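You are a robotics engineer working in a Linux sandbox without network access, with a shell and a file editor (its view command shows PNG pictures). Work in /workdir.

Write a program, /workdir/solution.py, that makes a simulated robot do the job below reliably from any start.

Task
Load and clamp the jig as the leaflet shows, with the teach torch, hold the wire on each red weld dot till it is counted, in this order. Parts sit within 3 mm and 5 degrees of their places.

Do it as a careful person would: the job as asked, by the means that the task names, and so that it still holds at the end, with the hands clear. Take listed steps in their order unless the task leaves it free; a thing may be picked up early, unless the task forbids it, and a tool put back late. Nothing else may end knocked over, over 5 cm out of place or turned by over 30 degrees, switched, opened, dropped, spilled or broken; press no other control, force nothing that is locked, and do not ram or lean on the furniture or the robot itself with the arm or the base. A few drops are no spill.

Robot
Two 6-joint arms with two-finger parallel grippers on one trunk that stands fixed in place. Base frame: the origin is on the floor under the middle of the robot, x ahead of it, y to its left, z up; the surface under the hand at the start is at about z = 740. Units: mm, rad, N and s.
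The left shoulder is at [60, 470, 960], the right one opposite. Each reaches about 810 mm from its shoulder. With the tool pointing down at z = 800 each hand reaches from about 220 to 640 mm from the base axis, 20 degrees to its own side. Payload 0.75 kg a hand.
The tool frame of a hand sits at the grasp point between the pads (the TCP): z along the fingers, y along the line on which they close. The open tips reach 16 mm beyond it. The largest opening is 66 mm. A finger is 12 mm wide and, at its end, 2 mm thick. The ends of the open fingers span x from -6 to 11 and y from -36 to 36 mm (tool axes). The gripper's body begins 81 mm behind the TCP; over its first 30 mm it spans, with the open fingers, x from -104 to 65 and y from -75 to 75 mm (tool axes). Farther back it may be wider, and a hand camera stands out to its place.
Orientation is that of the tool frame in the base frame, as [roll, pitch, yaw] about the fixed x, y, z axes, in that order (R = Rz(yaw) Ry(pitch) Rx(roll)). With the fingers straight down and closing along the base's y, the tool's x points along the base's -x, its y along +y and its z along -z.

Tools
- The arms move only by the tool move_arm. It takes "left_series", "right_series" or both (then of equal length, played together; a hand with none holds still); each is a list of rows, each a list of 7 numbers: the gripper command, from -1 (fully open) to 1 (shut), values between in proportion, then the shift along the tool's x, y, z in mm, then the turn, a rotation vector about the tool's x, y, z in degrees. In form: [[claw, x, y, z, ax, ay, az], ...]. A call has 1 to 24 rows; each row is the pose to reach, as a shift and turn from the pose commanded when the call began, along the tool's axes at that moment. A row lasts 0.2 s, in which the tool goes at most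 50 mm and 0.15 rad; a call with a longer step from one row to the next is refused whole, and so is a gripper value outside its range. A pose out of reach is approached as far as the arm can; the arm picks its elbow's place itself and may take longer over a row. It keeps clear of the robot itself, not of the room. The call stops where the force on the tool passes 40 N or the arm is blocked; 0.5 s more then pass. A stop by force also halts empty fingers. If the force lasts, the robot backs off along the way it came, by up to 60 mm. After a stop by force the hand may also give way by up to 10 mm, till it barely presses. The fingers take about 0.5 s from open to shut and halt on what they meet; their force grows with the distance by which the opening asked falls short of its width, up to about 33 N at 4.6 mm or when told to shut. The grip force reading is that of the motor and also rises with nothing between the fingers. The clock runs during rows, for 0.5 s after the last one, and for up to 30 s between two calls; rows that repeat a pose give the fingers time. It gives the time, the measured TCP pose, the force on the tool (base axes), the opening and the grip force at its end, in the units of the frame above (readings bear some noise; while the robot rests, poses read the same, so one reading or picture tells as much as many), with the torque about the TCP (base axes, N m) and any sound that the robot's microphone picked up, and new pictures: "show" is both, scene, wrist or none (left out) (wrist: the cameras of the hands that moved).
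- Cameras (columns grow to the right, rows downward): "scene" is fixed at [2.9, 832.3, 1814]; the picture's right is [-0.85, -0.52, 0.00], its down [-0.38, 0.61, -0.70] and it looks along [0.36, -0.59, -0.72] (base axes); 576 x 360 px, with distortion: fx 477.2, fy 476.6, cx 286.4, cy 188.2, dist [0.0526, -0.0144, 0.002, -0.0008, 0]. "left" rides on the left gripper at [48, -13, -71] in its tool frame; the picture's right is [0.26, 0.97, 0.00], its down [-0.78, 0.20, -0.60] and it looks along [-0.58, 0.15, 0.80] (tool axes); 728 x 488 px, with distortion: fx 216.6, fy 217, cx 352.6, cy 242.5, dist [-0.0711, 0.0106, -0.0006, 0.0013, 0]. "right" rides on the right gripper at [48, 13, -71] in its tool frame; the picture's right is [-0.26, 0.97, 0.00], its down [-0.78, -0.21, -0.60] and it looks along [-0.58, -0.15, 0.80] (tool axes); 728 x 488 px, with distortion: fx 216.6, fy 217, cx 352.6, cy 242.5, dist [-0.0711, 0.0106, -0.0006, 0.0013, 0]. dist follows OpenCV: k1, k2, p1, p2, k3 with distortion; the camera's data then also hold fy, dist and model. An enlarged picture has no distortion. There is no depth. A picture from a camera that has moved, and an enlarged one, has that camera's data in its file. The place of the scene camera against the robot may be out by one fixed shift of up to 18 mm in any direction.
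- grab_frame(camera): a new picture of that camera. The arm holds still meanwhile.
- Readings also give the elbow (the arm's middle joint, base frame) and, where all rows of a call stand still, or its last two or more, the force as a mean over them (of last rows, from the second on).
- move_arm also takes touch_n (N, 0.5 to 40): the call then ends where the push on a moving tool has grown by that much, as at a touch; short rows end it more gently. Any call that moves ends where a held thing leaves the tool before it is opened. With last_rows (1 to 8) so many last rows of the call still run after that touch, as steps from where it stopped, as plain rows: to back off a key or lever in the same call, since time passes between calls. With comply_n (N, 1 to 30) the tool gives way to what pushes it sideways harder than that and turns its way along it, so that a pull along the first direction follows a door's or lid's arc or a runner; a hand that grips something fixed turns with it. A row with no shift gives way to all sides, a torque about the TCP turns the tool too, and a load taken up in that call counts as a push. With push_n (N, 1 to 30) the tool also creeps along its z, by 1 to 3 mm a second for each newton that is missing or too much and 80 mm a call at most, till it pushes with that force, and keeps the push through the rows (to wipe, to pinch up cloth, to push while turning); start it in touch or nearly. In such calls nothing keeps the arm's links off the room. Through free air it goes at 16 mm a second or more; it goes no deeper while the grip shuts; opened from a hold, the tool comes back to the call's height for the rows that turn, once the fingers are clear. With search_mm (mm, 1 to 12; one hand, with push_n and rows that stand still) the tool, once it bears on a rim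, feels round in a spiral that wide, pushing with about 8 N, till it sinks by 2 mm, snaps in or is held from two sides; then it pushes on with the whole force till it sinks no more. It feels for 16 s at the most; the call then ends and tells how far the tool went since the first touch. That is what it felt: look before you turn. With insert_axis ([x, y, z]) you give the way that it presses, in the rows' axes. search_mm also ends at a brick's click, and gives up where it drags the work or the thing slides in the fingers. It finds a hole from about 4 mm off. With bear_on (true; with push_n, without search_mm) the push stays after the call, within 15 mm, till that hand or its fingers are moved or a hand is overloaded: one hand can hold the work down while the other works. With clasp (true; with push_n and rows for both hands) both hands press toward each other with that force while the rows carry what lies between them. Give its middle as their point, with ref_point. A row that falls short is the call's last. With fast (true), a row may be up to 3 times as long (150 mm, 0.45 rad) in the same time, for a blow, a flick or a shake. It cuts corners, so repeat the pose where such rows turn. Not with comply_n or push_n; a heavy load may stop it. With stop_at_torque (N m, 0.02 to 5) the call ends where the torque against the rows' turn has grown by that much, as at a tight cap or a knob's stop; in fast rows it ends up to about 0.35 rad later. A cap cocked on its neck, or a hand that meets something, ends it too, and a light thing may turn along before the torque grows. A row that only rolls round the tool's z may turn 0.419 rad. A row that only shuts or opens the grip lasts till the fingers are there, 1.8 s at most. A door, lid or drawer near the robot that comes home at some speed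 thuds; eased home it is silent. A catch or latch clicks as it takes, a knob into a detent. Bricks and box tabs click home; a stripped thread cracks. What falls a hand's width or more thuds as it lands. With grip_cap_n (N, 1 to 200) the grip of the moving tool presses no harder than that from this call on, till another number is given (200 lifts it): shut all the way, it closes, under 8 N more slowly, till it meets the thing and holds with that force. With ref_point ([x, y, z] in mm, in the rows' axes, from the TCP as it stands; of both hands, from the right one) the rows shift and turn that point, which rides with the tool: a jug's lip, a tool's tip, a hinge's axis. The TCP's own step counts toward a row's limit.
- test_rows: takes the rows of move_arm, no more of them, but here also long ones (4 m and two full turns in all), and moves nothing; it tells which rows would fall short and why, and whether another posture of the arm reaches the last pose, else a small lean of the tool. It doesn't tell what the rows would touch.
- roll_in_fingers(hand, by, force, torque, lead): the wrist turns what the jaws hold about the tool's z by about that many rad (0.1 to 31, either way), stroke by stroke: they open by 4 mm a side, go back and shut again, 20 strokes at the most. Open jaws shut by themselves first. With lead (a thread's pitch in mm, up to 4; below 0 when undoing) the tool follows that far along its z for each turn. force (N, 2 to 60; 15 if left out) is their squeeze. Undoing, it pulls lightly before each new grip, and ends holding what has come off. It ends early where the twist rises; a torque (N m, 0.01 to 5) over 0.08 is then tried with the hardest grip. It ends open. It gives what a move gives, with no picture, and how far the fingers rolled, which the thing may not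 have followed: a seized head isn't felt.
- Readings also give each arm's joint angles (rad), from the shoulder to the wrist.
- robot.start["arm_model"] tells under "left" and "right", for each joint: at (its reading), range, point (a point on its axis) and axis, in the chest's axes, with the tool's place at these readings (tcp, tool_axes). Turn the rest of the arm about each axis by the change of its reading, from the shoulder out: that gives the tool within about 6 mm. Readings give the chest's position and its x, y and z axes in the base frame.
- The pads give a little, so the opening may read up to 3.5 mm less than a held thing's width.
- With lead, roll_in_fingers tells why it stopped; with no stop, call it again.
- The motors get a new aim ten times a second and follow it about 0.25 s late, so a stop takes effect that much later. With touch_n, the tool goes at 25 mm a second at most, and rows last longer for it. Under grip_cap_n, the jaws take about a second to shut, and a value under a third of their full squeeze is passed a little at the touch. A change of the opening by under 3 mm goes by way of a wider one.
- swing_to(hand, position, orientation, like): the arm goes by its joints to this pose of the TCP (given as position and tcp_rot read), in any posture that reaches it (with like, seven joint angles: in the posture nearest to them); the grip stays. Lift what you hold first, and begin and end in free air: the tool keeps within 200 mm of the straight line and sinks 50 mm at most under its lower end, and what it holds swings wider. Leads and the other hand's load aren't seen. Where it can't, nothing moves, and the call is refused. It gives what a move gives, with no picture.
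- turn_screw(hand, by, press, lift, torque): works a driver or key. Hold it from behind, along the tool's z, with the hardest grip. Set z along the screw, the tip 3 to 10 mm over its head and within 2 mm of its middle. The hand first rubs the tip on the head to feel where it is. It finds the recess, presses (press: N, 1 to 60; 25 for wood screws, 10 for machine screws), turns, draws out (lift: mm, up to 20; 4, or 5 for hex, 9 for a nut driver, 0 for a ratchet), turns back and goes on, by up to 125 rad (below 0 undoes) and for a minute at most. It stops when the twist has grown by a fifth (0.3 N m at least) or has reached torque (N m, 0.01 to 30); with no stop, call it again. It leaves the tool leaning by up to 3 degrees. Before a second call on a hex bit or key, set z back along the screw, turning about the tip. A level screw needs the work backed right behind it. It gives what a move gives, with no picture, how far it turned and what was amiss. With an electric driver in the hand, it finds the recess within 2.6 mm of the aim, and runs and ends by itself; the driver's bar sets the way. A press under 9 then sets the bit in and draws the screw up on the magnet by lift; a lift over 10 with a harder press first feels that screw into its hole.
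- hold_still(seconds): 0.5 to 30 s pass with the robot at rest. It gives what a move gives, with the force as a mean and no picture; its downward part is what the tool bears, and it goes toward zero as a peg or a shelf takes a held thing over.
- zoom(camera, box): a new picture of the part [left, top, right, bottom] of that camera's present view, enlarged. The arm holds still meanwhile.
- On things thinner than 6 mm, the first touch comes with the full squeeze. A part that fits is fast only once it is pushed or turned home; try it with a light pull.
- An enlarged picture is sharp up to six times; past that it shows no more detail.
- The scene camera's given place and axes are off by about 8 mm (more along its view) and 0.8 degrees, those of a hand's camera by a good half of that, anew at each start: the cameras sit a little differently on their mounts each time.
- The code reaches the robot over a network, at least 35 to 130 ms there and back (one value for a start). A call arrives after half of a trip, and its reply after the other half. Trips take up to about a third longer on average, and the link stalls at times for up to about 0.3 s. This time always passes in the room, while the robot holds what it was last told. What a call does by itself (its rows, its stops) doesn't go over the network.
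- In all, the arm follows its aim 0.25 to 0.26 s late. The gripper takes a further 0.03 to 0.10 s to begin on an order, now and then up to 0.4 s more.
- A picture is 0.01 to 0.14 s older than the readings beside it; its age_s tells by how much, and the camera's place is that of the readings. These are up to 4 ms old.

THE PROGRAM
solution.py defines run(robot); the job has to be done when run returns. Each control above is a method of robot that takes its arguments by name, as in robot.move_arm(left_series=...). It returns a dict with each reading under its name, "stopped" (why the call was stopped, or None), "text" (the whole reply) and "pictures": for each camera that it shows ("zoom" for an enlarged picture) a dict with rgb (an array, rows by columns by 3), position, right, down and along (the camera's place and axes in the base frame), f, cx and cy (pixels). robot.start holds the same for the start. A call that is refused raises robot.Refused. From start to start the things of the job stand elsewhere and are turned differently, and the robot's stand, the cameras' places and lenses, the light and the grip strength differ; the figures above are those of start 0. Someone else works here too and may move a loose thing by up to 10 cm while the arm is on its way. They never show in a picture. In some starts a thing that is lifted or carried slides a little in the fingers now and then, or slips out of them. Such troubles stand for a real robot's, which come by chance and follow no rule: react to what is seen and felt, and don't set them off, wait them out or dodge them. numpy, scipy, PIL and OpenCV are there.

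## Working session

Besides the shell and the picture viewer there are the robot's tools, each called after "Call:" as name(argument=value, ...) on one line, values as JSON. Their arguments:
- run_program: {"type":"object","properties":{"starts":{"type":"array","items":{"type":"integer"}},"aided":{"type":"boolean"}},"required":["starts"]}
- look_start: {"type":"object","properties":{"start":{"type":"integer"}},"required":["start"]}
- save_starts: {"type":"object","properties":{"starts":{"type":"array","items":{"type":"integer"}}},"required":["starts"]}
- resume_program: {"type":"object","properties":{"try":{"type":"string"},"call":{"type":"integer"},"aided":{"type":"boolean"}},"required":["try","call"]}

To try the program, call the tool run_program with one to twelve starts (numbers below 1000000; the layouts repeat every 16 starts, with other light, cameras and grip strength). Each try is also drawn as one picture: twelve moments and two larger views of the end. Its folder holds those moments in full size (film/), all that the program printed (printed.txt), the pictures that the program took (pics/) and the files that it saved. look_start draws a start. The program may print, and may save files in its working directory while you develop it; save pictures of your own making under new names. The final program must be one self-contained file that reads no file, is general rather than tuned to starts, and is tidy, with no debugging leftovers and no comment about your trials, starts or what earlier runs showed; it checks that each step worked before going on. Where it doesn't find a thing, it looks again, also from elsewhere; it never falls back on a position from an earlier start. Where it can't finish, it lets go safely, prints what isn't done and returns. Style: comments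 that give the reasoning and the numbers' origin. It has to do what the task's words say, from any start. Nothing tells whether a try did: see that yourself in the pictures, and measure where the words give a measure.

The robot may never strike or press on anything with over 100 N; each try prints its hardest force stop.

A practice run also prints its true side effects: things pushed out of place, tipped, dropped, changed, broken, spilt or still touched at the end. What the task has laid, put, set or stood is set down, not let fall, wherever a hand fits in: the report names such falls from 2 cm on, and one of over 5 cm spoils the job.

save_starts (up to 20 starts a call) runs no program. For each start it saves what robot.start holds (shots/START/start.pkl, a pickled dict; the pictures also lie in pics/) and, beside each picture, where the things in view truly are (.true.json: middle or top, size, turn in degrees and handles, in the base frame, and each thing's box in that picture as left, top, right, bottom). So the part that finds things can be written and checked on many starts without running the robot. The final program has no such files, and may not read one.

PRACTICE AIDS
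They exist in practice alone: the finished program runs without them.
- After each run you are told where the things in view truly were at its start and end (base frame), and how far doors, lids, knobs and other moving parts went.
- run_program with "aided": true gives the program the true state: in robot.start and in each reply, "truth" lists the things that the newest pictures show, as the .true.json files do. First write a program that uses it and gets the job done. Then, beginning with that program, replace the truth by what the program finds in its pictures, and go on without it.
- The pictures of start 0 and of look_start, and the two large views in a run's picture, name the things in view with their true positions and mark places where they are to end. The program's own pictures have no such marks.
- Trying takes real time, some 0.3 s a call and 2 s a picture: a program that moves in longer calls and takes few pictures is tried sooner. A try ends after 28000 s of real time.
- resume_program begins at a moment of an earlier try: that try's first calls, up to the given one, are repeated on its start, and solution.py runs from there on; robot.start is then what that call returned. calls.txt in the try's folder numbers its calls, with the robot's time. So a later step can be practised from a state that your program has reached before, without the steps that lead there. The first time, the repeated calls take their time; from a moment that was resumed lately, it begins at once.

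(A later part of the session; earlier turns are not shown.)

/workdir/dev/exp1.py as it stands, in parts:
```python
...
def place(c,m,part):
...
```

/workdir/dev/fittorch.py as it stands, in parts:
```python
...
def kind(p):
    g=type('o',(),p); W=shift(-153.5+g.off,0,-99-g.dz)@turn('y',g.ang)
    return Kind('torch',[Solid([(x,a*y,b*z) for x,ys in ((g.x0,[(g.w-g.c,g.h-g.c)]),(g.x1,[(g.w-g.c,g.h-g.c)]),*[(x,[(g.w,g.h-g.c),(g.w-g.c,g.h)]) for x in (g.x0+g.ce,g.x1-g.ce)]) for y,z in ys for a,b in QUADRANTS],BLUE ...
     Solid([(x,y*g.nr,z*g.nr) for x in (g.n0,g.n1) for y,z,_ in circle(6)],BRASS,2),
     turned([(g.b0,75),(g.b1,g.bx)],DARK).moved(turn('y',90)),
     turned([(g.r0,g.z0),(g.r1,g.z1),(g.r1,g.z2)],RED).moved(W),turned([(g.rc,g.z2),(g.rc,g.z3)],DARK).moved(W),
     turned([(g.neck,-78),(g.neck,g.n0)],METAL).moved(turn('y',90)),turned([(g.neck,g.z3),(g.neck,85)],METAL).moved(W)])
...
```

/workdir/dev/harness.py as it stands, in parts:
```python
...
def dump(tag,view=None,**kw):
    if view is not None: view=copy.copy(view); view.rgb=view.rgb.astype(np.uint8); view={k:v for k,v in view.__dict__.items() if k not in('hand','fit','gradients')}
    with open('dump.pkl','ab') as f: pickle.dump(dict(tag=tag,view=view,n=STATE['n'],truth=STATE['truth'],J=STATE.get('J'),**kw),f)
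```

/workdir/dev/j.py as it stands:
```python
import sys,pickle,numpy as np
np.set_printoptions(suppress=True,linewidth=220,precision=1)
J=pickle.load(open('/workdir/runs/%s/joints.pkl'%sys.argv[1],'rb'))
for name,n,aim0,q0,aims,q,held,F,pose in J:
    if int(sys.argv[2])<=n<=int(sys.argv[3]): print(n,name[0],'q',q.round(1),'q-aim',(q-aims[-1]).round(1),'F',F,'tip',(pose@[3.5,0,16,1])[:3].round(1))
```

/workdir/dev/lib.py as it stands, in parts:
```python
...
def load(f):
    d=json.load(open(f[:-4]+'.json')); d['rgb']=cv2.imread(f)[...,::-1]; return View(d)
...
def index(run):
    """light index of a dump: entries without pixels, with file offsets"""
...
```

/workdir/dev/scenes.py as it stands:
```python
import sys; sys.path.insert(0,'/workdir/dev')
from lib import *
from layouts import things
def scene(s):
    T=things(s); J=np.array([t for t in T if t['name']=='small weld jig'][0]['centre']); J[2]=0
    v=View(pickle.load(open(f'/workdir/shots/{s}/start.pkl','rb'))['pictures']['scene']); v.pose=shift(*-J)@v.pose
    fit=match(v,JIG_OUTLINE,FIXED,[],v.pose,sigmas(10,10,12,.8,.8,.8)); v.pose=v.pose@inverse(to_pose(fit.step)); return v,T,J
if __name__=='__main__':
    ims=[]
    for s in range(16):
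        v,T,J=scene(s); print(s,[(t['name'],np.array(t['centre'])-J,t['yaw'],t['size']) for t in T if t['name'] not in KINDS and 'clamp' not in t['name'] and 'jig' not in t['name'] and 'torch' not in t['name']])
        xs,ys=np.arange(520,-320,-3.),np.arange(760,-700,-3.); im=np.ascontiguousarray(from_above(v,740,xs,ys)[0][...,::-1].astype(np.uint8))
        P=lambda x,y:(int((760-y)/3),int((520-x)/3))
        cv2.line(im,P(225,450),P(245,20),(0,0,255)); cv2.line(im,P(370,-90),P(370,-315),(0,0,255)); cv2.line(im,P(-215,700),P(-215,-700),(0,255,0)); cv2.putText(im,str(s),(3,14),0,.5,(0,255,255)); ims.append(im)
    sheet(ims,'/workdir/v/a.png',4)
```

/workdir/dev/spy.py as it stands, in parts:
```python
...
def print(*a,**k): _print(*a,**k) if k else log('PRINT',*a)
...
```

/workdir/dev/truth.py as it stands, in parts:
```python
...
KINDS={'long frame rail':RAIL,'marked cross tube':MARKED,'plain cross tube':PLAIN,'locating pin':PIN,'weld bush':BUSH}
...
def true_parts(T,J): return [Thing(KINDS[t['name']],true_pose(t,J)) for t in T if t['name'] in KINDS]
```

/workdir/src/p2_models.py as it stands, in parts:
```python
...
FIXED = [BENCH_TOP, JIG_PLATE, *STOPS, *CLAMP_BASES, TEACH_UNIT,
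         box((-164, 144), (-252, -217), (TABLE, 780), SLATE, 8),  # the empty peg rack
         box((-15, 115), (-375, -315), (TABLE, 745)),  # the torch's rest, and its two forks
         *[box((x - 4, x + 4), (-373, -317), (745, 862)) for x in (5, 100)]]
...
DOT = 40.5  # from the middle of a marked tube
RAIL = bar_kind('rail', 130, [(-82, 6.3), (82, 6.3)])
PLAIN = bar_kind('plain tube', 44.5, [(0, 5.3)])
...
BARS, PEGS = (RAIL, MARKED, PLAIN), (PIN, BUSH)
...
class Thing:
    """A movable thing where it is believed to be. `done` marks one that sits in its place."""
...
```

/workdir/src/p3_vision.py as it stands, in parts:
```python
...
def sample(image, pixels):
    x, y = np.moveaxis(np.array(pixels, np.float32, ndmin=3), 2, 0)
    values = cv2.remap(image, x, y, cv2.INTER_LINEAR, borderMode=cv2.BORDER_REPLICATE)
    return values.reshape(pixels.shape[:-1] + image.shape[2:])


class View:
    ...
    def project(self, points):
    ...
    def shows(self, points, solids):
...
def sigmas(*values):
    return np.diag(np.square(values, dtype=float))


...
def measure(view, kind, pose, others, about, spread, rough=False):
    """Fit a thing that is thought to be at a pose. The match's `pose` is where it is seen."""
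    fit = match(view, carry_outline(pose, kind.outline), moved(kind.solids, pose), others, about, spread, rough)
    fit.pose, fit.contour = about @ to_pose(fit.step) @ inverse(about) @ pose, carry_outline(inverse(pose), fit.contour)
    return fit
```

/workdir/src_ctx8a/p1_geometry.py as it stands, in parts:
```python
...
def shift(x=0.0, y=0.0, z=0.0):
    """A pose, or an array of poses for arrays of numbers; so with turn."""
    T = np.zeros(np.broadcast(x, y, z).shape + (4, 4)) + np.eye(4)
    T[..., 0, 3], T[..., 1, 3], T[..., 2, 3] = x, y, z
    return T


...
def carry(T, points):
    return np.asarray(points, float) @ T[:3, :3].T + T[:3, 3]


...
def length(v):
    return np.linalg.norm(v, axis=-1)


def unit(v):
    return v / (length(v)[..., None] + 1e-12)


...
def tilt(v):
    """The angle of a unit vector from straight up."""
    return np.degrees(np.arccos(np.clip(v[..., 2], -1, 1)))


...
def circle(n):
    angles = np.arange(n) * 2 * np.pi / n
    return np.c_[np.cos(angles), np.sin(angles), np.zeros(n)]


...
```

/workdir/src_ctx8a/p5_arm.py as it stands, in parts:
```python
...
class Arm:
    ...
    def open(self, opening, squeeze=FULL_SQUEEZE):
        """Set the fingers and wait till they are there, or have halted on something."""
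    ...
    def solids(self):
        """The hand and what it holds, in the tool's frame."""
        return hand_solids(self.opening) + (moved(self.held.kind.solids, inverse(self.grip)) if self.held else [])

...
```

```bash
cd /workdir && cat src/p5_arm.py
```

```text
# ------------------------------------------------------------------ an arm

class Trouble(Exception):
    """A step that did not work, and what was seen or felt."""


# The links as robot.start['arm_model'] gives them: waist, shoulder, elbow, roll, pitch, roll.
SHOULDERS = {'left': shift(60, 470, 960), 'right': shift(60, -470, 960)}
LINKS = [(shift(), 'z'), (shift(), 'y'), (shift(59.55, 0, 300), 'y'),
         (shift(z=200), 'z'), (shift(z=100), 'y'), (shift(z=199.7), 'z')]
# Rough masses (kg) and their places on links 1 to 5: only the shape of the sag matters.
MASSES = [(0.8, (20, 0, 200)), (0.32, (0, 0, 105)), (0.41, (0, 0, 51)), (0.12, (0, 0, 50)),
          (0.6, (-15, 0, -105))]
# Within the joints' ranges. The shoulder gets no farther than 66.5 degrees, near a straight elbow
# friction reads as a crash, and near a straight wrist the two rolls spin.
LOWEST = np.array([-120, -60, 33, -150, 8, -171.0])
HIGHEST = np.array([120, 66.5, 150, 150, 122, 171.0])
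# How far each joint rests from its command after moving backward (first row) and forward.
FRICTION = np.array([[0.12, 2.4, 0.6, 0.1, 0.1, 0.0], [-0.1, 0.25, 0.1, -0.1, -0.1, -0.2]])
FULL_SQUEEZE = 200  # N: as a cap on the grip, this lifts it
# What may be wrong in the readings, as standard deviations: the shoulder's pose, the joints' zeros,
# their sag per N m, their gain per radian, the tool's pose, and a rest that holds only nearby.
ERRORS = np.array([[15, 15, 6, 0.4, 0.4, 0.1], [1, 1.2, 1.2, 2, 1.5, 3.5], [0.01, 0.2, 0.3, 1, 0.8, 2],
                   [0.2, 0.8, 0.4, 0.3, 0.3, 0.1], [1, 1, 1, 0.3, 0.3, 0.3],
                   [0.5, 0.5, 0.5, 0.12, 0.12, 0.1]])


def link_poses(q):
    turns = [link @ turn(axis, q[..., k]) for k, (link, axis) in enumerate(LINKS)]
    return list(itertools.accumulate(turns, np.matmul))


def joint_angles(T):
    """The inverse of link_poses, elbow up. Out of reach, the arm points toward the pose."""
    wrist = T[..., :3, 3] - 199.7 * T[..., :3, 2]
    upper, crank = np.hypot(59.55, 300), np.degrees(np.arctan2(59.55, 300))
    bend = np.arccos(np.clip((length(wrist) ** 2 - upper ** 2 - 300 ** 2) / (600 * upper), -1,
                             np.cos(np.radians(LOWEST[2] - 7 - crank))))
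    waist, elbow = heading(wrist), np.degrees(bend) + crank
    shoulder = tilt(unit(wrist)) - crank - np.degrees(np.arctan2(np.sin(bend), upper / 300 + np.cos(bend)))
    rest = turn('y', -shoulder - elbow) @ turn('z', -waist) @ T
    return np.stack([waist, shoulder, elbow, heading(rest[..., 2]), tilt(rest[..., 2]),
                     heading(rest[..., 2, :2] * (-1, 1))], -1)


def within_range(q):
    return ((q >= LOWEST) & (q <= HIGHEST)).all(-1)


def subdivide(corners, pace=1.0):
    """Joint angles, one set a row, along straight legs: about 30 mm or 7 degrees a row."""
    path = []
    for a, b in zip(corners, corners[1:]):
        n = int(np.max(abs(b - a) / (3.5, 3, 4, 7, 6, 7)) / pace) + 1
        path += [a + (b - a) * k / n for k in range(1, n + 1)]
    return path


class Arm:
    """One arm, moved by its joints in the jig's frame and calibrated by a Kalman filter."""

    def __init__(self, robot, name):
        self.robot, self.name = robot, name
        self.shoulder = SHOULDERS[name]  # in the jig's frame, once the jig is found
        self.errors, self.spread = np.zeros(ERRORS.size), sigmas(*ERRORS.ravel())
        self.held, self.grip = None, None  # the thing in the hand, and the tool's pose in its frame
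        self.read(robot.start)
        self.opening = min(self.gap, 66)
        self.aim, self.goal = self.q, self.q  # the command, and where it was to bring the joints
        self.lag = FRICTION.copy()
        self.mount = self.find_mount(View(robot.start['pictures'][name]))

    def take_command(self):
        """Rows count from the commanded pose, which no reading gives: so command a known one."""
        self.aim = self.goal = self.q
        try:
            self.read(self.robot.swing_to(hand=self.name, position=self.reply[self.name + '_position'],
                                          orientation=self.reply[self.name + '_tcp_rot'],
                                          like=self.reply[self.name + '_joint angles']))
        except self.robot.Refused:
            self.aim = self.q - FRICTION.mean(0)
        self.lag = FRICTION.copy()

    def read(self, reply):
        self.reply, self.gap = reply, reply[self.name + '_opening']
        self.reading = shift(*reply[self.name + '_position'])
        self.reading[:3, :3] = Rotation.from_euler('xyz', reply[self.name + '_tcp_rot']).as_matrix()
        # The pose reads finer than the joints do.
        self.q = joint_angles(inverse(SHOULDERS[self.name]) @ self.reading)

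    def find_mount(self, view):
        """The camera's pose on the tool, from where the fingers show in its picture."""
        view.pose = inverse(self.reading) @ view.pose
        fingers = finger_pair(FINGER_END, self.gap)
        outline = outline_of(fingers)
        fit = match(view, outline[outline[:, 0, 2] > -20], fingers, [], view.pose,
                    sigmas(3.5, 3.5, 5, 0.5, 0.5, 0.5))
        return view.pose @ inverse(to_pose(fit.step))

    def joint_errors(self, q, errors):
        _, zero, sag, gain, _, _ = errors.reshape(6, 6)
        links, torques, moment, weight = link_poses(q), np.zeros(q.shape), 0, 0
        for k in range(5, 0, -1):
            mass, place = MASSES[k - 1]
            moment, weight = moment + mass * links[k][..., :3, :] @ (*place, 1), weight + mass
            lever = moment - weight * links[k][..., :3, 3]
            axis = links[k][..., :3, 'xyz'.index(LINKS[k][1])]
            torques[..., k] = (np.cross(lever, (0, 0, -0.00981)) * axis).sum(-1)
        return zero + sag * torques + gain * np.radians(q - (0, 25, 75, 0, 60, 0))

    def pose_at(self, q, errors=None):
        errors = self.errors if errors is None else errors
        tool = link_poses(q + self.joint_errors(q, errors))[-1]
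        return self.shoulder @ to_pose(errors[:6]) @ tool @ to_pose(errors[24:30] + errors[30:])

    def joints_for(self, pose):
        errors = self.errors
        q = joint_angles(inverse(self.shoulder @ to_pose(errors[:6])) @ pose
                         @ inverse(to_pose(errors[24:30] + errors[30:])))
        return q - self.joint_errors(q - errors[6:12], errors)

    @property
    def pose(self):
        return self.pose_at(self.q)

    def place_camera(self, view):
        view.pose = self.pose @ self.mount
        view.hand = moved(finger_pair(FINGER, self.gap) + HAND_BODY[:1], self.pose)

    def calibrate(self, view, others):
        """Give a hand picture its true pose, and learn the arm's errors from it."""
        self.place_camera(view)
        hiding = others + (moved(self.held.kind.solids, self.load_pose) if self.held else [])
        expected = inverse(view.pose)

        def linearised(errors):
            steps = np.array([to_step(expected @ self.pose_at(self.q, errors + nudge) @ self.mount)
                              for nudge in np.eye(len(errors) + 1, len(errors)) * 0.01])
            return steps[-1], (steps[:-1] - steps[-1]).T * 100

        _, slope = linearised(self.errors)
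        fit = locate_camera(view, hiding, slope @ self.spread @ slope.T + sigmas(1, 1, 1, 0.2, 0.2, 0.2))
        if fit:
            # Neighbouring edge samples err alike, so a picture is trusted to 0.2 mm at best.
            noise = inverse(fit.information + sigmas(*[0.02] * 6)) * 3 + sigmas(0.2, 0.2, 0.2, 0.04, 0.04, 0.04)
            errors = self.errors
            for _ in range(3):
                step, slope = linearised(errors)
                gain = self.spread @ slope.T @ inverse(slope @ self.spread @ slope.T + noise)
                errors = self.errors + gain @ (fit.step - step + slope @ (errors - self.errors))
            self.errors, self.spread = errors, self.spread - gain @ slope @ self.spread
            self.spread = (self.spread + self.spread.T) / 2
        self.place_camera(view)
        return fit

    def forget_nearby(self, travel):
        """The error that holds only nearby fades over some 25 degrees of joint travel."""
        kept = np.r_[np.ones(30), np.full(6, np.exp(-travel / 25))]
        self.errors = self.errors * kept
        self.spread = self.spread * np.outer(kept, kept) + np.diag((1 - kept ** 2) * ERRORS.ravel() ** 2)

    def send(self, aims, **options):
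        """Command these joint angles, a row each. False if the robot stopped short."""
        aims = list(aims)
        while aims:
            start, steps = inverse(link_poses(self.aim)[-1]), [np.zeros(6)]
            # A rotation vector turns over at 180 degrees, so a call ends well before that.
            while aims and len(steps) <= 24 and length(steps[-1][3:]) < 120:
                step = to_step(start @ link_poses(aims[0])[-1])
                if (length((step - steps[-1]).reshape(2, 3)) < (48, 8.3)).all():
                    steps.append(step)
                    self.aim = aims.pop(0)
                else:
                    aims.insert(0, (self.aim + aims[0]) / 2)
            before, rows = self.q, np.insert(steps[1:], 0, 1 - self.opening / 33, axis=1).tolist()
            self.read(self.robot.move_arm(**{self.name + '_series': rows}, **({} if aims else options)))
            self.forget_nearby(length(self.q - before))
            stopped = self.reply['stopped'] or ''
            if stopped:
                self.aim = self.goal = self.q  # after a stop the command is the measured pose
            if self.held and ('left the tool' in stopped or self.gap < 4):
                raise Trouble('the %s slipped out of the fingers' % self.let_go().kind.name)
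            if stopped:
                return False
        return True

    def follow(self, path, free=True):
        """Bring the joints along a path, each commanded as far beyond it as friction holds it back.

        `free` says that nothing is in touch, so that any lag is the joints' own and can be learnt.
        """
        aims, aim, way = [], self.aim, np.full(6, -1)
        for q in path:
            moving = abs(q - self.goal) > 0.04
            way = np.where(moving, q > self.goal, way)
            aim = np.where(moving, q - self.lag[way, range(6)], aim)
            self.goal = np.where(moving, q, self.goal)
            aims.append(np.clip(aim, LOWEST - (3, 3, 7, 3, 4, 3), HIGHEST + (3, 0, 3, 3, 3, 3)))
        if not self.send(aims + aims[-1:]):
            return False
        for k in np.flatnonzero((way >= 0) & free):
            lag = self.lag[way[k], k] + 0.7 * (self.q[k] - self.goal[k])
            self.lag[way[k], k] = np.clip(lag, FRICTION[way[k], k] - 1.8, FRICTION[way[k], k] + 1.8)
        return True

    def line(self, start, end, pace):
        """Joint angles along a straight move of the tool, `pace` mm a row."""
        step = to_step(inverse(start) @ end)
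        n = int(max(length(step[:3]), 3 * length(step[3:])) / pace) + 1
        return list(self.joints_for(np.array([start @ to_pose(step * k / n) for k in range(1, n + 1)])))

    def slide(self, pose, pace=8.0, free=True):
        self.goal = self.q
        return self.follow(self.line(self.pose, pose, pace), free)

    def miss(self, pose, points=(FINGER_TIPS,)):
        """How far these points of the tool are from where a pose has them, in plan and upward."""
        misses = carry(self.pose, points) - carry(pose, points)
        return np.array([length(misses[:, :2]).max(), max(misses[:, 2], key=abs)])

    def reach(self, pose, tolerances, points=(FINGER_TIPS,)):
        """Move straight to a pose, and nudge the joints till the miss is within these tolerances.

        The joints stick and slip by a millimetre or two, so it is a matter of trying again.
        """
        def misses(wrist):
            return carry(self.pose_at(np.r_[self.q[:3], wrist]), points) - carry(pose, points)

        self.slide(pose)
        for tries in range(8):
            if (abs(self.miss(pose, points)) < np.multiply(tolerances, 1 + tries / 7)).all():
                return
            target, self.goal = self.joints_for(pose), self.q
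            # The wrist sticks least, so it makes up for what the other joints lack, if that is little.
            wrist = least_squares(lambda wrist: np.r_[misses(wrist)[:, :2].ravel(), (wrist - target[3:]) / 3], target[3:]).x
            if abs(wrist - target[3:]).max() < 1.3 and abs(misses(wrist)[:, 2]).max() < 0.8 * tolerances[1]:
                target = np.r_[self.q[:3], wrist]
            off = abs(target - self.q) > (0.06, 0.15, 0.15, 0.1, 0.08, 0.2)
            self.follow(subdivide([self.q, np.where(off, target, self.q)], 0.3))
        if (abs(self.miss(pose, points)) > np.add(tolerances, 3)).any():
            raise Trouble('the %s hand does not get to where it is sent' % self.name)

    def open(self, opening, squeeze=FULL_SQUEEZE):
        """Set the fingers and wait till they are there, or have halted on something."""
        self.opening = float(np.clip(opening, 0, 66))
        for _ in range(4):
            before = self.gap
            self.send([self.aim] * (3 if squeeze == FULL_SQUEEZE else 7), grip_cap_n=squeeze)
            if abs(self.gap - self.opening) < 1.5 or abs(self.gap - before) < 0.5:
                return

    @property
    def solids(self):
        """The hand and what it holds, in the tool's frame."""
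        return hand_solids(self.opening) + (moved(self.held.kind.solids, inverse(self.grip)) if self.held else [])

    @property
    def load_pose(self):
        return self.pose @ inverse(self.grip)

    def take(self, thing, pose):
        """Take a thing that was at this pose to be in the hand, whose fingers have centred it."""
        grip = inverse(pose) @ self.pose
        axis = np.eye(3)[2 if thing.kind in PEGS else 0]
        self.held, self.grip = thing, grip @ shift(y=carry(inverse(grip), carry(grip, FINGER_TIPS) * axis)[1])

    def let_go(self):
        """Take the held thing to be no longer in the hand."""
        thing, self.held = self.held, None
        thing.put(levelled(thing.kind, self.load_pose))
        return thing
```

```bash
cd /workdir && dev/lg 017_start115 | cut -c1-200 | grep -n -E '!!|PRINT|wire|count|TORCH|END|FAILED|reach' | head -60; echo ------; dev/lg 017_start114 | cut -c1-200 | grep -n -E '!!|PRINT|wire|count|TORCH|END|FAILED|reach' | head -60
```

```text
11:90 reach 9 [8.2 22.3] [-21 65 48 -54 43 120]
12:90 PRINT Trying again: the left hand does not get to where it is sent.
16:117 reach 9 [11 42.3] [-27 68 31 -12 47 -99]
17:117 PRINT Trying again: the left hand does not get to where it is sent.
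18:120 !! stopped in row 3 (left hand): the force on the tool passed its limit at 40 N 
19:121 !! stopped in row 3 (left hand): the force on the tool passed its limit at 40 N 
20:123 !! stopped in row 4 (left hand): the force on the tool passed its limit at 40 N 
27:150 PUT FAILED
106:616 !! heard: click {'heard': 'click'}
112:652 !! heard: click {'heard': 'click'}
116:677 !! heard: click {'heard': 'click'}
120:697 !! heard: click {'heard': 'click'}
122:703 TORCH [7.3 0 10.7 0 -166 0] [(-74.0, 24.0), (-74.0, 24.0), (-110.0, 27.0), (-92.0, 24.0)]
123:704 count s 0
124:708 TORCH seen c(0.89 0.3) 0.79 [-.5 1 -0.9 -.3 -.1 0] [(array([ 15., -345., 816.]), -180.0, 0)]
127:725 wire [128.4 1.4 147.7] [128.3 1.5 144.8] 0.84/74
128:732 count s 1 [.3 -.7 -3.1]
130:737 wire [128.4 1.1 147.6] [128.8 1.6 144] 0.81/73
131:746 reach 9 [2.6 -1.2] [16 39 61 8 80 89]
132:748 count s 2 [-1.8 -.1 -5.2]
134:753 wire [129.4 .7 146.7] [130.4 .5 142.5] 0.80/72
135:763 count s 3 [.4 -.8 -4.4]
137:768 wire [130.4 .7 145.9] [131.4 .8 141.8] 0.80/73
138:778 count s 4 [3.3 -.2 -4.4]
140:789 TORCH seen c(0.90 0.2) 0.81 [0 .1 -1.1 -.8 -.9 .1] [(array([ 15., -346., 816.]), 180.0, 0)]
141:790 PRINT The jig is loaded and clamped, and all four dots are counted.
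142:790 END 1386.7 [31 14 12 4 7 1 2 0 3] 105 677 MB
------
23:164 PUT FAILED
34:234 reach 9 [2.4 -3.5] [50 53 54 -11 65 -127]
49:325 PUT FAILED
72:429 PRINT Trying again: the bush is not where it was.
81:460 PRINT Trying again: the bush is not where it was.
100:570 !! heard: click {'heard': 'click'}
106:608 !! heard: click {'heard': 'click'}
110:631 !! heard: click {'heard': 'click'}
114:652 !! heard: click {'heard': 'click'}
116:657 TORCH [7.3 0 10.7 0 -166 0] [(-74.0, 24.0), (-74.0, 24.0), (-110.0, 27.0), (-92.0, 24.0)]
117:658 count s 0
118:662 TORCH seen c(0.91 0.6) 0.81 [-.5 .9 -.9 1.2 .3 -.1] [(array([ 15., -345., 816.]), -180.0, 0)]
121:677 wire [130 .9 145.8] [129.3 -1.6 145.2] 0.69/73
122:682 count s 1 [5.5 3.2 -0.9]
124:687 wire [130.1 .4 146.6] [129.5 -.5 145.4] 0.67/72
125:693 count s 2 [3.8 .8 -1.9]
127:698 wire [129.2 0 147] [129.2 0 147] 0.00/0
128:701 count s 3 [.1 .5 -2.6]
130:706 wire [130.1 -.3 145.9] [130.7 -2 144.8] 0.57/71
131:713 count s 4 [2.3 -2.2 -4.2]
133:724 TORCH seen c(0.88 0.4) 0.80 [-.1 .8 -1.1 .1 -.1 .1] [(array([ 16., -345., 816.]), -180.0, 0)]
134:725 PRINT The jig is loaded and clamped, and all four dots are counted.
135:725 END 1407.6 [26 21 13 2 5 1 0 0 1] 141 701 MB
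```

```bash
cd /workdir && dev/lg 017_start115 | cut -c1-220 | sed -n 1,34p; cd dev; python j.py 017_start115 78 125 | cut -c1-200
```

```text
17 spot left c(0.84 3.1) zooms 8 ra[-2 259]T[.2 -.9 0] 0/0 pl[43 444]T[-.9 -2.2 0] 0/0 ma[-30 360]T[-.5 -1.6 0] 0/0 ma[157 338]T[-.6 -1.4 0] 0/0 pi[187 -65]T[-.3 -.2 0] 0/0 bu[-149 -1]T[-.1 .5 0] 0/0 bu[-25 -60]T[-.3 .3 
28 spot right c(0.83 4.1) zooms 6 pi[12 -196]T[0 .2 0] 0/0 pi[-60 -198]T[-.1 .1 0] 0/0 bu[-182 -268]T[-.3 -.1 0] 0/0 bu[46 -427]T[-.5 -.1 0] 0/0
36 spot left c(0.93 1.8) zooms 1
46 spot right c(0.86 0.5) zooms 1
52 spot left c(0.80 2.0) zooms 1 ra[168 119]T[-1.1 .8 0] 0/0
52 MOVE bush [-25 -60 780] tilt 0 r-0 -> [-165 -90 764] cost 7
57 exam c(0.89 1.0) 0.89 mv 0.8 T[.1 -.3 0] 0/0
70 grip c(0.78 1.1) 0.85/2 mv 1.4 [-163.6 -88.4 778.5] T[.4 -.3 -.5] 0/0
74 MOVE rail [168 119 752] tilt 0 l-42@-45 -> [58 0 768] cost 25
79 exam c(- 0.0) 0.81 mv 5.3 T[-1.9 .5 -5] 1/0
90 reach 9 [8.2 22.3] [-21 65 48 -54 43 120]
90 PRINT Trying again: the left hand does not get to where it is sent.
97 spot left c(0.74 0.8) zooms 1 ra[168 118]T[-.7 .4 0] 0/0
97 MOVE rail [168 118 752] tilt 0 l+20@45 -> [-180 210 752] cost 27
102 exam c(0.81 2.9) 0.92 mv 0.2 T[-.8 .3 0] 0/0
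117 reach 9 [11 42.3] [-27 68 31 -12 47 -99]
117 PRINT Trying again: the left hand does not get to where it is sent.
120 !! stopped in row 3 (left hand): the force on the tool passed its limit at 40 N 
121 !! stopped in row 3 (left hand): the force on the tool passed its limit at 40 N 
123 !! stopped in row 4 (left hand): the force on the tool passed its limit at 40 N 
126 spot left c(0.77 0.7) zooms 1 ra[214 111]T[-.3 .8 0] 0/0
126 MOVE rail [214 111 752] tilt 0 NONE
126 MOVE rail [-2 259 752] tilt 0 l-48@-45 -> [58 0 768] cost 14
129 exam c(0.72 1.1) 0.91 mv 0.8 T[-.2 -.7 0] 0/0
143 grip c(0.72 1.5) 0.75/2 mv 2.1 [54.3 -2.4 796.8] T[.3 1.6 -.2] 0/0
148 grip c(0.60 0.2) 0.80/2 mv 1.1 [61.2 -2.5 780.2] T[.2 1.6 .2] 1/0
150 PUT FAILED
150 MOVE rail [61 -2 780] tilt 1 l-48@-44 -> [58 0 768] cost 7
154 grip c(0.66 0.3) 0.78/2 mv 1.1 [56.5 0 796.5] T[.5 2 .5] 0/0
159 grip c(0.64 0.3) 0.75/2 mv 1.4 [57.6 .9 774.5] T[.6 1.9 0] 0/0
164 seat c(0.58 0.7) 0.86 mv 8.9 T[-.8 5.2 3.4] 3/0
164 MOVE rail [57 6 772] tilt 3 r+28@60 -> [58 0 768] cost 12
170 exam c(0.87 1.0) 0.94 mv 8.8 T[.1 -.6 0] 0/0
170 MOVE rail [214 111 752] tilt 0 NONE
78 l q [-21.   60.   51.7 -50.6  44.3 116.7] q-aim [ 0.1  0.3  1.1  0.4  0.3 -0.1] F [-17.5, 6.9, 4.6] tip [171.6 163.7 796.8]
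80 l q [-21.   60.   51.6 -51.2  44.1 117.4] q-aim [ 0.1  0.3  1.1 -0.1  0.1  0.6] F [-0.5, 0.6, 3.5] tip [172.4 162.6 798.1]
81 l q [-21.   63.1  50.3 -52.4  43.4 118.6] q-aim [-0.2  0.1  1.6  0.1 -0.5  0.2] F [-27.2, 9.8, 6.8] tip [172.3 162.2 773.5]
82 l q [-21.   65.   48.  -54.7  42.9 120.2] q-aim [-0.3 -1.3  0.9 -0.8 -0.3 -0. ] F [-16.9, 5.3, 14.5] tip [178.9 157.7 770.9]
83 l q [-20.9  65.   48.1 -55.2  42.9 120.1] q-aim [-0.3 -1.5 -0.7 -1.6 -0.3 -0.2] F [20.2, -9.0, 14.2] tip [179.  158.  770.5]
84 l q [-20.8  64.7  48.4 -54.5  43.  120.1] q-aim [-0.2 -1.8 -0.7 -2.  -0.2 -0.3] F [20.4, -7.7, 14.4] tip [178.3 159.9 770.5]
85 l q [-20.8  64.5  48.6 -53.8  42.8 120.1] q-aim [-0.2 -2.  -0.6 -1.9 -0.4 -0.4] F [20.6, -7.4, 15.2] tip [178.7 161.1 770.6]
86 l q [-20.8  64.5  48.6 -53.8  42.5 120.6] q-aim [-0.2 -2.  -0.5 -2.  -0.5 -0. ] F [21.3, -7.7, 16.3] tip [179.6 161.5 770.6]
87 l q [-20.8  64.4  48.6 -53.3  43.1 119.4] q-aim [-0.2 -2.1 -0.6 -1.5 -0.3 -0.5] F [-0.9, -0.3, 19.7] tip [178.3 162.3 770.4]
88 l q [-20.8  64.4  48.9 -54.7  42.9 120.7] q-aim [ 0.1 -2.1 -0.2 -1.5 -0.3  0.2] F [10.3, -2.9, 17.0] tip [177.8 160.8 770.7]
89 l q [-20.8  65.   47.6 -53.9  42.9 120.7] q-aim [ 0.1 -1.5  0.  -1.8 -0.4  0.1] F [4.7, -0.2, 14.3] tip [181.3 160.3 770.9]
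90 l q [-20.9  64.8  48.  -53.6  42.8 120.2] q-aim [ 0.1 -1.7 -1.2 -1.7 -0.4 -0.1] F [21.7, -8.5, 15.6] tip [179.7 160.6 770.4]
91 l q [-20.9  64.7  48.2 -53.5  42.8 120.2] q-aim [ 0.  -1.8 -1.  -1.6 -0.4 -0.1] F [19.4, -6.3, 14.4] tip [179.4 160.7 770.3]
92 l q [-20.9  60.7  50.2 -48.1  45.9 115.4] q-aim [ 0.   3.  -0.1  0.   0.1  0.2] F [27.7, -11.3, -9.5] tip [170.3 166.7 792.3]
93 l q [-20.9  59.8  49.3 -48.1  45.9 114.7] q-aim [ 0.1  3.2  0.3  0.5  0.1 -0.2] F [-5.7, 1.9, -6.7] tip [176.7 164.4 809.4]
94 l q [-20.9  59.2  49.6 -49.3  45.7 114.7] q-aim [ 0.1  3.  -0.1  0.5  0.2 -0.3] F [31.5, -10.9, -6.8] tip [177.6 162.4 816.8]
95 l q [-40.   41.9  49.   13.3  59.5 158.6] q-aim [ 0.1  3.1  0.  -0.2  0.6 -0.1] F [8.4, -6.0, -4.7] tip [109.5 125.  954.6]
96 l q [-40.   41.9  48.8  13.3  59.6 158.6] q-aim [ 0.1  3.2 -0.1 -0.2  0.7 -0.1] F [8.6, -6.8, -2.9] tip [109.5 124.9 955.1]
100 l q [-27.4  60.4  49.  -12.5  42.7 -99.1] q-aim [-0.1  0.5  1.2  0.  -0.1 -0.1] F [-25.7, 12.1, 5.4] tip [164.4 169.9 766.8]
101 l q [-27.4  60.4  49.  -12.3  42.6 -99.2] q-aim [-0.1  0.5  1.2  0.2 -0.2 -0.2] F [-23.6, 11.4, 5.0] tip [164.7 169.8 767. ]
103 l q [-27.4  60.4  48.8 -12.2  42.7 -99.2] q-aim [-0.1  0.5  1.   0.4 -0.1 -0.2] F [-25.7, 13.7, 3.8] tip [165.7 170.5 770.7]
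104 l q [-27.5  61.6  47.2 -12.8  41.8 -98.6] q-aim [ 0.3  0.8  0.5 -0.1  0.6 -0.1] F [-26.9, 14.3, 4.7] tip [170.9 165.5 769. ]
105 l q [-27.7  60.9  47.4 -12.2  41.1 -98.4] q-aim [ 0.2  3.2 -0.4  0.1  0.4  0.1] F [20.8, -10.5, -7.3] tip [173.4 163.2 777.4]
106 l q [-27.7  63.7  47.  -13.2  38.9 -97.6] q-aim [-0.1  0.7  0.5  0.1  0.4 -0. ] F [-24.4, 12.7, 6.1] tip [173.  163.  751.3]
107 l q [-27.6  63.6  47.  -13.6  38.5 -97.5] q-aim [-0.1  0.7  0.4 -0.3  0.   0. ] F [-4.9, 2.6, 5.6] tip [174.6 162.1 753.3]
108 l q [-27.6  63.6  46.9 -13.5  38.6 -97.5] q-aim [-0.1  0.7  0.3 -0.3  0.1  0. ] F [-5.0, 1.9, 5.7] tip [174.7 162.1 753.5]
109 l q [-26.9  66.9  32.4 -11.4  46.2 -99.3] q-aim [-0.5  0.4  2.3  0.4 -0.8 -0.3] F [-34.6, 17.0, 2.3] tip [206.  156.5 799.8]
110 l q [-26.4  67.6  29.8 -11.9  48.  -98.7] q-aim [-0.2  1.1  0.8  0.   0.1  0.3] F [-31.0, 14.6, 0.1] tip [210.4 159.1 806. ]
111 l q [-26.6  67.7  31.7 -11.8  46.8 -98.7] q-aim [ 0.2  1.2  0.6  0.2 -0.2  0.2] F [-16.7, 8.5, 1.2] tip [206.3 159.3 794.2]
112 l q [-26.6  67.7  30.1 -11.6  47.9 -98.9] q-aim [0.1 1.2 0.5 0.3 0.5 0.3] F [-31.0, 16.1, 0.2] tip [208.2 157.5 803.1]
113 l q [-26.6  67.8  30.5 -11.9  47.7 -99.2] q-aim [0.1 1.3 0.1 0.2 0.3 0.2] F [15.4, -7.5, 1.6] tip [207.1 157.4 799.9]
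114 l q [-26.6  67.7  31.3 -11.9  47.2 -99.2] q-aim [ 0.1  1.2  0.7  0.2 -0.   0.2] F [19.0, -8.2, 0.0] tip [205.9 158.1 795.7]
115 l q [-26.6  67.9  29.9 -11.7  48.1 -99.6] q-aim [-0.2  1.4 -0.2  0.4  1.1 -0.2] F [-28.4, 13.4, 0.9] tip [208.1 158.  801.7]
116 l q [-26.5  67.8  30.1 -11.8  48.  -99.3] q-aim [-0.1  1.3 -0.   0.2  0.6 -0.2] F [-0.8, -0.3, 1.3] tip [208.5 158.7 802.3]
117 l q [-26.6  67.8  31.1 -11.8  47.1 -99.3] q-aim [ 0.1  1.3  0.5  0.3  0.1 -0.3] F [14.3, -5.2, 0.6] tip [207.2 158.8 796.4]
118 l q [-26.6  67.9  30.1 -12.7  44.2 -98. ] q-aim [ 0.2  1.4 -0.1  0.1  0.8 -0. ] F [-23.1, 10.3, 1.6] tip [218.  152.8 809.5]
119 l q [-26.6  67.7  30.4 -12.7  43.9 -98. ] q-aim [ 0.1  1.2  0.2  0.1  0.6 -0. ] F [-15.1, 7.8, 1.4] tip [218.  152.7 809.8]
120 l q [-26.6  66.7  30.9 -12.9  43.9 -98.2] q-aim [ 0.1  5.   4.4 -1.3 -5.8  2. ] F [-13.1, 6.0, 3.7] tip [218.4 151.4 819.4]
121 l q [-26.6  65.7  30.7 -12.9  44.1 -98.5] q-aim [-0.   4.1  4.3 -1.3 -5.6  1.8] F [-34.8, 15.5, 1.3] tip [220.6 150.3 832.6]
122 l q [-26.6  63.   28.7 -12.1  48.2 -99.6] q-aim [ 0.1  1.4  2.2 -0.5 -1.5  0.7] F [-9.3, 4.3, -8.3] tip [220.7 150.9 872.2]
123 l q [-26.7  61.2  35.  -12.6  46.5 -99.9] q-aim [  3.8  26.4 -29.1   3.3   3.3  16.7] F [-30.1, 13.2, 0.5] tip [208.2 154.3 851.8]
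124 l q [ -30.3   36.7   64.   -15.4   42.7 -116.4] q-aim [ 0.3  2.  -0.1  0.5 -0.5  0.2] F [25.1, -13.8, 1.3] tip [123.7 147.5 940.7]
125 l q [ -30.3   36.7   64.1  -15.4   42.7 -116.4] q-aim [ 0.3  2.  -0.1  0.5 -0.5  0.2] F [23.8, -13.6, 0.9] tip [123.6 147.5 940.7]
```

```bash
cd /workdir && dev/lg 017_start115 | cut -c1-200 | sed -n 35,62p; cat dev/t3.py dev/t5.py dev/b_id.py | head -120
```

```text
170 DRAG left [215.4 203.7 763.9] [181.4 202.8 763.9]
176 exam c(0.83 1.0) 0.97 mv 0.6 T[-.7 .5 0] 0/0
190 spot left c(0.73 0.3) zooms 1 ra[193 111]T[-.7 -.2 0] 0/0
190 MOVE rail [193 111 752] tilt 0 l-35@-75 -> [-195 90 752] cost 30
194 exam c(- 0.0) 0.93 mv 2.3 T[-.5 1.9 0] 0/0
209 grip c(0.76 1.3) 0.84/2 mv 3.9 [-198.2 93.9 762.2] T[-.2 -.1 .7] 1/0
213 MOVE rail [-195 90 752] tilt 0 r-0@0 -> [-58 0 768] cost 2
218 exam c(0.85 0.7) 0.97 mv 3.0 T[.4 .4 0] 0/0
231 grip c(0.83 0.9) 0.92/2 mv 1.7 [-58.2 -1 794.6] T[-.2 0 .1] 1/0
239 grip c(0.80 0.7) 0.95/2 mv 1.3 [-58.3 -.3 770.5] T[-.3 -.3 .6] 0/0
244 seat c(0.81 0.4) 0.97 mv 1.2 T[-.1 .4 .4] 1/0
244 MOVE marked tube [-30 360 752] tilt 0 l+10@0 -> [0 118 768] cost 1
249 exam c(- 0.0) 0.97 mv 1.1 T[-.4 -.5 0] 0/0
263 grip c(0.86 0.4) 0.84/2 mv 1.2 [.8 119 808.2] T[-.1 -.1 .2] 1/0
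270 grip c(0.75 0.2) 0.88/2 mv 0.3 [1.2 118.1 776.5] T[.2 .1 .5] 1/0
276 seat c(0.79 0.4) 0.97 mv 1.3 T[0 -.3 0] 0/0
276 MOVE plain tube [43 444 752] tilt 0 l-0@0 -> [-165 135 752] cost 10
280 exam c(- 0.0) 0.95 mv 1.7 T[-1.3 -.7 0] 0/0
291 grip c(0.79 0.8) 0.93/2 mv 1.9 [-161.1 135.9 764.9] T[.9 -.1 -.1] 1/0
295 MOVE plain tube [-165 135 752] tilt 0 r+20@0 -> [0 0 768] cost 2
300 exam c(0.74 1.5) 0.95 mv 1.7 T[.5 -.4 0] 0/0
319 grip c(0.83 0.6) 0.78/2 mv 1.0 [0 -.1 808.6] T[0 -.1 .1] 0/0
326 grip c(0.79 0.5) 0.74/2 mv 0.6 [1.2 -1.1 777.1] T[.2 -.1 .1] 1/0
331 seat c(0.78 0.3) 0.96 mv 1.1 T[0 .2 .1] 1/0
331 MOVE marked tube [157 338 752] tilt 0 l-0@0 -> [-180 120 752] cost 11
337 exam c(- 0.0) 0.97 mv 0.3 T[-.4 -1.5 0] 0/0
356 grip c(0.70 0.5) 0.95/2 mv 0.8 [-177.5 119.3 769.6] T[.5 .3 -.4] 2/0
360 MOVE marked tube [-180 120 752] tilt 0 r+10@0 -> [0 -118 768] cost 2
import sys; sys.path.insert(0,'/workdir/dev')
from scenes import *
class R: pass
def desc(m): 
    g=m.grip@shift(*FINGER_TIPS); return '%s%+.0f%s'%(m.arm.name[0],np.degrees(np.arctan2(-g[0,2],-g[2,2])),'@%.0f'%g[0,3] if m.part.kind in BARS and abs(g[0,3])>1 else '')
def world(s):
    v,T,J=scene(s); lf=Thing(LEAFLET,measure(v,LEAFLET,shift(245,205,740),[],shift(245,205,740),sigmas(20,30,2,.3,.5,4)).pose)
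    r=R(); r.start=pickle.load(open(f'/workdir/shots/{s}/start.pkl','rb')); arms=[Arm(r,n) for n in('left','right')]
    for a in arms: a.shoulder=shift(*-J)@a.shoulder
    parts=true_parts(T,J); oth=[Thing(LEVER,lever_pose(q,100)) for q in QUADRANTS]+[Thing(TORCH,TORCH_AT_REST),lf]
    st=Thing(LEAFLET,shift()); st.solids=[STAND.moved(shift(*-J))]
    return arms,parts,oth+[st]
if __name__=='__main__':
  for s in map(int,sys.argv[1:]):
    arms,parts,oth=world(s)
    obs=lambda p:FIXED+sum([t.solids for t in parts+oth if t is not p],[])
    out=[]; t0=time.time()
    def go(p,slots):
        txt=''
        for i in range(4):
            m=plan_move(arms,p,slots,obs(p))
            if not m: txt+='FAIL'; break
            txt+=('(%.0f)'%m.cost if i==0 else ',')+desc(m); p.put(levelled(p.kind,m.target))
            if (distance_between(p.kind,p.pose,slots[0])<4 if slots else True): break
        return txt
    for p in parts:
        if p.kind is BUSH and abs(p.place[0])<95 and abs(p.place[1])<155: out.append('c'+go(p,[]))
    for i,(k,tg) in enumerate(SLOTS):
        c=[p for p in parts if p.kind is k and not p.done]
        if not c: continue
        p=min(c,key=lambda p:length(p.place-tg[:3,3])); out.append(k.name[:2]+go(p,[tg]+([SLOTS[1][1]] if i==0 else [])))
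        p.put(tg); p.done=True
    print(s,' '.join(out),round(time.time()-t0),flush=True)
from t3 import *
for s in map(int,sys.argv[1:]):
    arms,parts,oth=world(s); parts=[Thing(k,p) for k,p in SLOTS]; arm=arms[1]; t0=time.time()
    for k in range(4): oth[k].put(lever_pose(QUADRANTS[k],0))
    obs=FIXED+sum([t.solids for t in parts+oth if t is not oth[4]],[])
    g,P=plan_torch(arm,obs); G=g@shift(*FINGER_TIPS)
    print(s,G[0,3].round(),np.degrees(np.arctan2(-G[0,2],-G[2,2])).round(),arm.joints_for(TORCH_AT_REST@g)[1:3].round(),*['%.0f/%.0f%s'%(heading(p[:3,0]),tilt((p@WIRE)[:3,2]),arm.joints_for(p@g)[1:].round()) for p in P],round(time.time()-t0))
import sys; sys.path.insert(0,'/workdir/dev'); from b_sus import *
from layouts import things
def bench(runs,out,per=5):
    rng=np.random.default_rng(0); R=[]
    for run,nmax in runs:
        I=[e for e in index(run) if e['tag']=='zoom' and e['n']<nmax]; cnt=collections.Counter(); nf=0
        for j in rng.permutation(len(I)):
            e=I[j]; d=get(e,False); v=d['view']; T=true_parts(things(int(run.split('start')[1])%16) if run in ('010_start0','010_start2','010_start6') else d['truth'],d['J']); known=FIXED+[x for n,p in d['things'] if KN[n] not in BARS+PEGS for x in Thing(KN[n],p).solids]; jobs=[]
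            for t in T:
                key=(t.kind.name,*t.place.round()); oth=known+[x for o in T if o is not t for x in o.solids]; b=t.solids[0].points
                if (cnt[key]>=per and e['side']!='scene') or distance_between(t.kind,t.pose,rested(t.kind,t.pose))>3 or tilt(unit(v.eye-t.place))>62 or v.shows(b[b[:,2]>b[:,2].mean()],oth).mean()<(.7 if t.kind is RAIL else .9): continue
                if t.kind in BARS and t.place[2]>760: continue
                cnt[key]+=1; a=(carry(t.pose,[t.kind.high*(x,0,1) for x in(-1,1)]) if t.kind in BARS else anchor(t)[None]); a=a+rng.normal(0,2,3)+rng.normal(0,1.5,a.shape)
                jobs.append((t,[PLAIN,MARKED] if t.kind in(PLAIN,MARKED) else [t.kind],a,oth))
            c=v.on_level([v.size/2],765)
            if nf<25 and all(min(x.distance(c[0]) for x in t.solids)>35 for t in T):
                nf+=1; oth=known+[x for o in T for x in o.solids]; jobs.append((None,[BUSH],c,oth))
                if nf%3==0: jobs+=[(None,[PIN],c,oth),(None,[PLAIN,MARKED],c+np.outer((-44,44),circle(7)[nf%7]),oth)]
            if jobs: v=get(e)['view']
            for t,kinds,a,oth in jobs:
                t0=time.time(); p=identify(v,kinds,a,oth,False); f=identify.fit; k=p.kind if p else t.kind if t else kinds[0]
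                f.pose=settled(v,k,f.pose,rested(k,f.pose)); R.append(dict(run=run,n=e['n'],cls=(t.kind.name[:4]+('L' if t.pose[2,2]<.9 else '') if t else 'F'+kinds[0].name[:4]),ok=bool(p),share=f.share,err=distance_between(k,f.pose,t.pose)+50*(k is not t.kind) if t else 0,t=time.time()-t0,pose=f.pose,kind=k.name,side=e['side'],true=t.pose if t else None))
    pickle.dump(R,open(out,'wb'))
def report(R):
    for c in sorted({r['cls'] for r in R}):
        X=[r for r in R if r['cls']==c]; print(c,len(X),'ok',sum(r['ok'] for r in X),'bad',sum(r['ok'] and r['err']>5 for r in X),'share',np.percentile([r['share'] for r in X],[0,10,50,90,100]),'err',np.percentile([r['err'] for r in X],[50,90]),'t %.1f'%np.mean([r['t'] for r in X]))
def crops(X,cols=6,sz=230):
    ims=[]
    for r in X:
        v=at(r['run'],r['n'])['view']; k=KN[r['kind']]; u=v.project(carry(r['pose'],k.points)); c=((u.min(0)+u.max(0))/2).astype(int); h=int(min(np.ptp(u,axis=0).max()*.7+10,v.size[1]/2-1)); c=np.clip(c,h,v.size-h)
        pts=v.contour(carry_outline(r['pose'],k.outline),moved(k.solids,r['pose']))[:,0]; im=draw(v,[(pts,(255,0,255))] if len(pts) else [],(*(c-h),*(c+h)),sz/2/h); im=cv2.resize(im,(sz,sz))
        cv2.putText(im,'%s:%d %s %.2f %.0f %d'%(r['run'][9:],r['n'],r['cls'],r['share'],r['err'],r['ok']),(2,12),0,.42,(0,255,255)); ims.append(im)
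    sheet(ims,'/workdir/v/a.png',cols,1)
if __name__=='__main__':
    if sys.argv[1]=='a': bench([('010_start0',330),('010_start2',470),('010_start9',80)],'/tmp/ida.pkl')
    if sys.argv[1]=='b': bench([('010_start6',200),('010_start10',250),('010_start13',700)],'/tmp/idb.pkl')
    if sys.argv[1]=='r':
        R=sum([pickle.load(open(f'/tmp/id{x}.pkl','rb')) for x in 'ab'],[]); report(R); crops([r for r in R if (r['ok'] if r['cls'][0]=='F' else not r['ok'] or r['err']>5)][int(sys.argv[2])::int(sys.argv[3])][:24])
```

```bash
mkdir -p /workdir/src_ctx9a && cp /workdir/src/* /workdir/src_ctx9a/ && cd /workdir/dev && cat > b_face.py <<'EOF'
import sys; sys.path.insert(0,'/workdir/dev'); from lib import *
import collections
RUNS=[r.split('/')[-1] for r in sorted(glob.glob('/workdir/runs/01[367]_start*')) if os.path.exists(r+'/dump.pkl')]
def cases(per=4):
    out=[]; rng=np.random.default_rng(0)
    for run in RUNS:
        I=[e for e in index(run) if e['tag']=='zoom' and e['side']!='scene' and e['truth']]; cnt=collections.Counter()
        for j in rng.permutation(len(I)):
            e=I[j]; d=get(e,False); v=d['view']; tr_=[t for t in d['truth'] if t['name'] in KINDS]; T=true_parts(tr_,d['J'])
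            known=FIXED+[x for n,p in d['things'] if KN[n] not in BARS+PEGS for x in Thing(KN[n],p).solids]
            for t,raw_ in zip(T,tr_):
                if t.kind not in BARS or raw_['tilt']>2 or t.place[2]>770: continue
                key=(t.kind.name,*(t.place/5).round()); oth=known+[x for o in T if o is not t for x in o.solids]; b=t.solids[0].points
                if cnt[key]>=per or v.shows(b[b[:,2]>b[:,2].mean()],oth).mean()<.6: continue
                cnt[key]+=1; out.append((e,t.kind.name,t.pose,[(o.kind.name,o.pose) for o in T if o is not t]+[(n,p) for n,p in d['things'] if KN[n] not in BARS+PEGS]))
    return out
if __name__=='__main__':
    C=cases(); pickle.dump(C,open('/tmp/faces.pkl','wb')); print(len(C),collections.Counter(c[1] for c in C))
EOF
export OMP_NUM_THREADS=1 OPENBLAS_NUM_THREADS=1; time python b_face.py; cat ../src/p1_geometry.py | sed -n 1,189p | grep -n -E '^def |^class |^[A-Z_, ]+ =|    def '
```

```text
679 Counter({'marked tube': 284, 'rail': 258, 'plain tube': 137})
25:def shift(x=0.0, y=0.0, z=0.0):
27:    T = np.zeros(np.broadcast(x, y, z).shape + (4, 4)) + np.eye(4)
32:def turn(axis, degrees):
34:    T = np.zeros(np.shape(degrees) + (4, 4)) + np.eye(4)
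44:def carry(T, points):
48:def to_pose(step):
50:    T = shift(*step[:3])
55:def to_step(T):
59:def length(v):
63:def unit(v):
67:def heading(v):
71:def tilt(v):
76:def combinations(*values):
83:METAL = (0, 0, 0)
84:BRASS = (0.6, 0.6, -1.2)
85:DARK = (-0.8, -0.5, -0.2)
86:BLUE = (-0.8, -0.3, 1.1)
87:RED = (0.9, -1.3, 0.3)
88:SLATE = (-1.0, -0.2, 0.7)
89:PALE = (-0.2, 0.3, 0.9)
92:class Solid:
99:    def __init__(self, corners, tone=None, spacing=5.0):
118:    def moved(self, T):
126:    def distance(self, points):
130:    def hides(self, points, eye):
137:def moved(solids, T):
141:def bounds(solids):
145:def clearance(ones, others, enough=20.0):
155:def carry_outline(T, outline):
162:def outline_of(solids, marks=()):
166:def box(xs, ys, zs, tone=None, spacing=5.0):
170:def circle(n):
175:def turned(profile, tone=None):
180:def mark(points, outward, tone):
187:def ring(centre, radius, tone):
real	0m8.028s
user	0m7.674s
sys	0m0.311s
```

```bash
cd /workdir/dev && cat > tmp.py <<'EOF'
from b_face import *
C=pickle.load(open('/tmp/faces.pkl','rb'))
def signs(view,kind,pose,others):
    def colours(points):
        points=carry(pose,points); sh=view.shows(points,others)
        return np.where(sh[:,None],sample(view.rgb,view.project(points)),np.nan)
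    disc=np.r_[circle(6)*1,circle(12)*2]
    red=[]; dark=[]
    for x in (-DOT,DOT):
        c=colours(disc+(x,0,12.5)); r=(c[:,0]-c[:,1])/(c[:,0]+c[:,1]+20); red.append(np.percentile(r[~np.isnan(r)],75) if (~np.isnan(r)).sum()>9 else np.nan)
    for x in ((-82,82) if kind is RAIL else (0,)):
        i=colours(disc*1.7+(x,0,12.5))[:,2]; o=colours(circle(16)*8.5+(x,0,12.5))[:,2]
        dark.append(np.nanmedian(i)/np.nanmedian(o) if (~np.isnan(i)).sum()>12 and (~np.isnan(o)).sum()>10 else np.nan)
    return red,dark
R=[]
for e,k,pose,th in C:
    v=get(e)['view']; oth=FIXED+[x for n,p in th for x in Thing(KN[n],p).solids]; kind=KN[k]
    fit=measure(v,kind if kind is RAIL else PLAIN,pose,oth,shift(*pose[:3,3]),sigmas(2,2,1.5,.6,.6,1))
    red,dark=signs(v,kind,fit.pose,oth)
    # a face without a hole: same test beside it
    _,no=signs(v,kind,fit.pose@shift(x=20),oth)
    R.append(dict(run=e['run'],n=e['n'],k=k,pose=fit.pose,red=red,dark=dark,no=no,share=fit.share,t=tilt(unit(v.eye-pose[:3,3])),d=length(v.eye-pose[:3,3])))
pickle.dump(R,open('/tmp/faceR.pkl','wb'))
for k in('marked tube','plain tube','rail'):
    X=[r for r in R if r['k']==k and r['share']>.55]
    for f in('red','dark','no'):
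        a=np.concatenate([r[f] for r in X]); a=a[~np.isnan(a)]; print(k,f,len(a),np.percentile(a,[0,1,5,50,95,99,100]))
EOF
export OMP_NUM_THREADS=1 OPENBLAS_NUM_THREADS=1; time python tmp.py
```

```text
marked tube red 453 [0.   0.   0.17 0.68 0.74 0.75 0.77]
marked tube dark 204 [0.03 0.05 0.06 0.14 0.62 1.06 1.07]
marked tube no 242 [0.97 0.98 0.99 1.   1.02 1.05 1.11]
plain tube red 219 [-0.03 -0.03 -0.02 -0.    0.02  0.04  0.04]
plain tube dark 106 [0.01 0.01 0.05 0.13 0.43 1.04 1.05]
plain tube no 107 [0.97 0.97 0.99 1.   1.02 1.05 1.24]
rail red 428 [-0.03 -0.03 -0.02 -0.    0.02  0.04  0.04]
rail dark 296 [0.   0.01 0.02 0.14 0.61 1.   1.2 ]
rail no 361 [0.96 0.97 0.99 1.   1.01 1.02 1.17]
real	0m33.486s
user	0m30.939s
sys	0m3.486s
```

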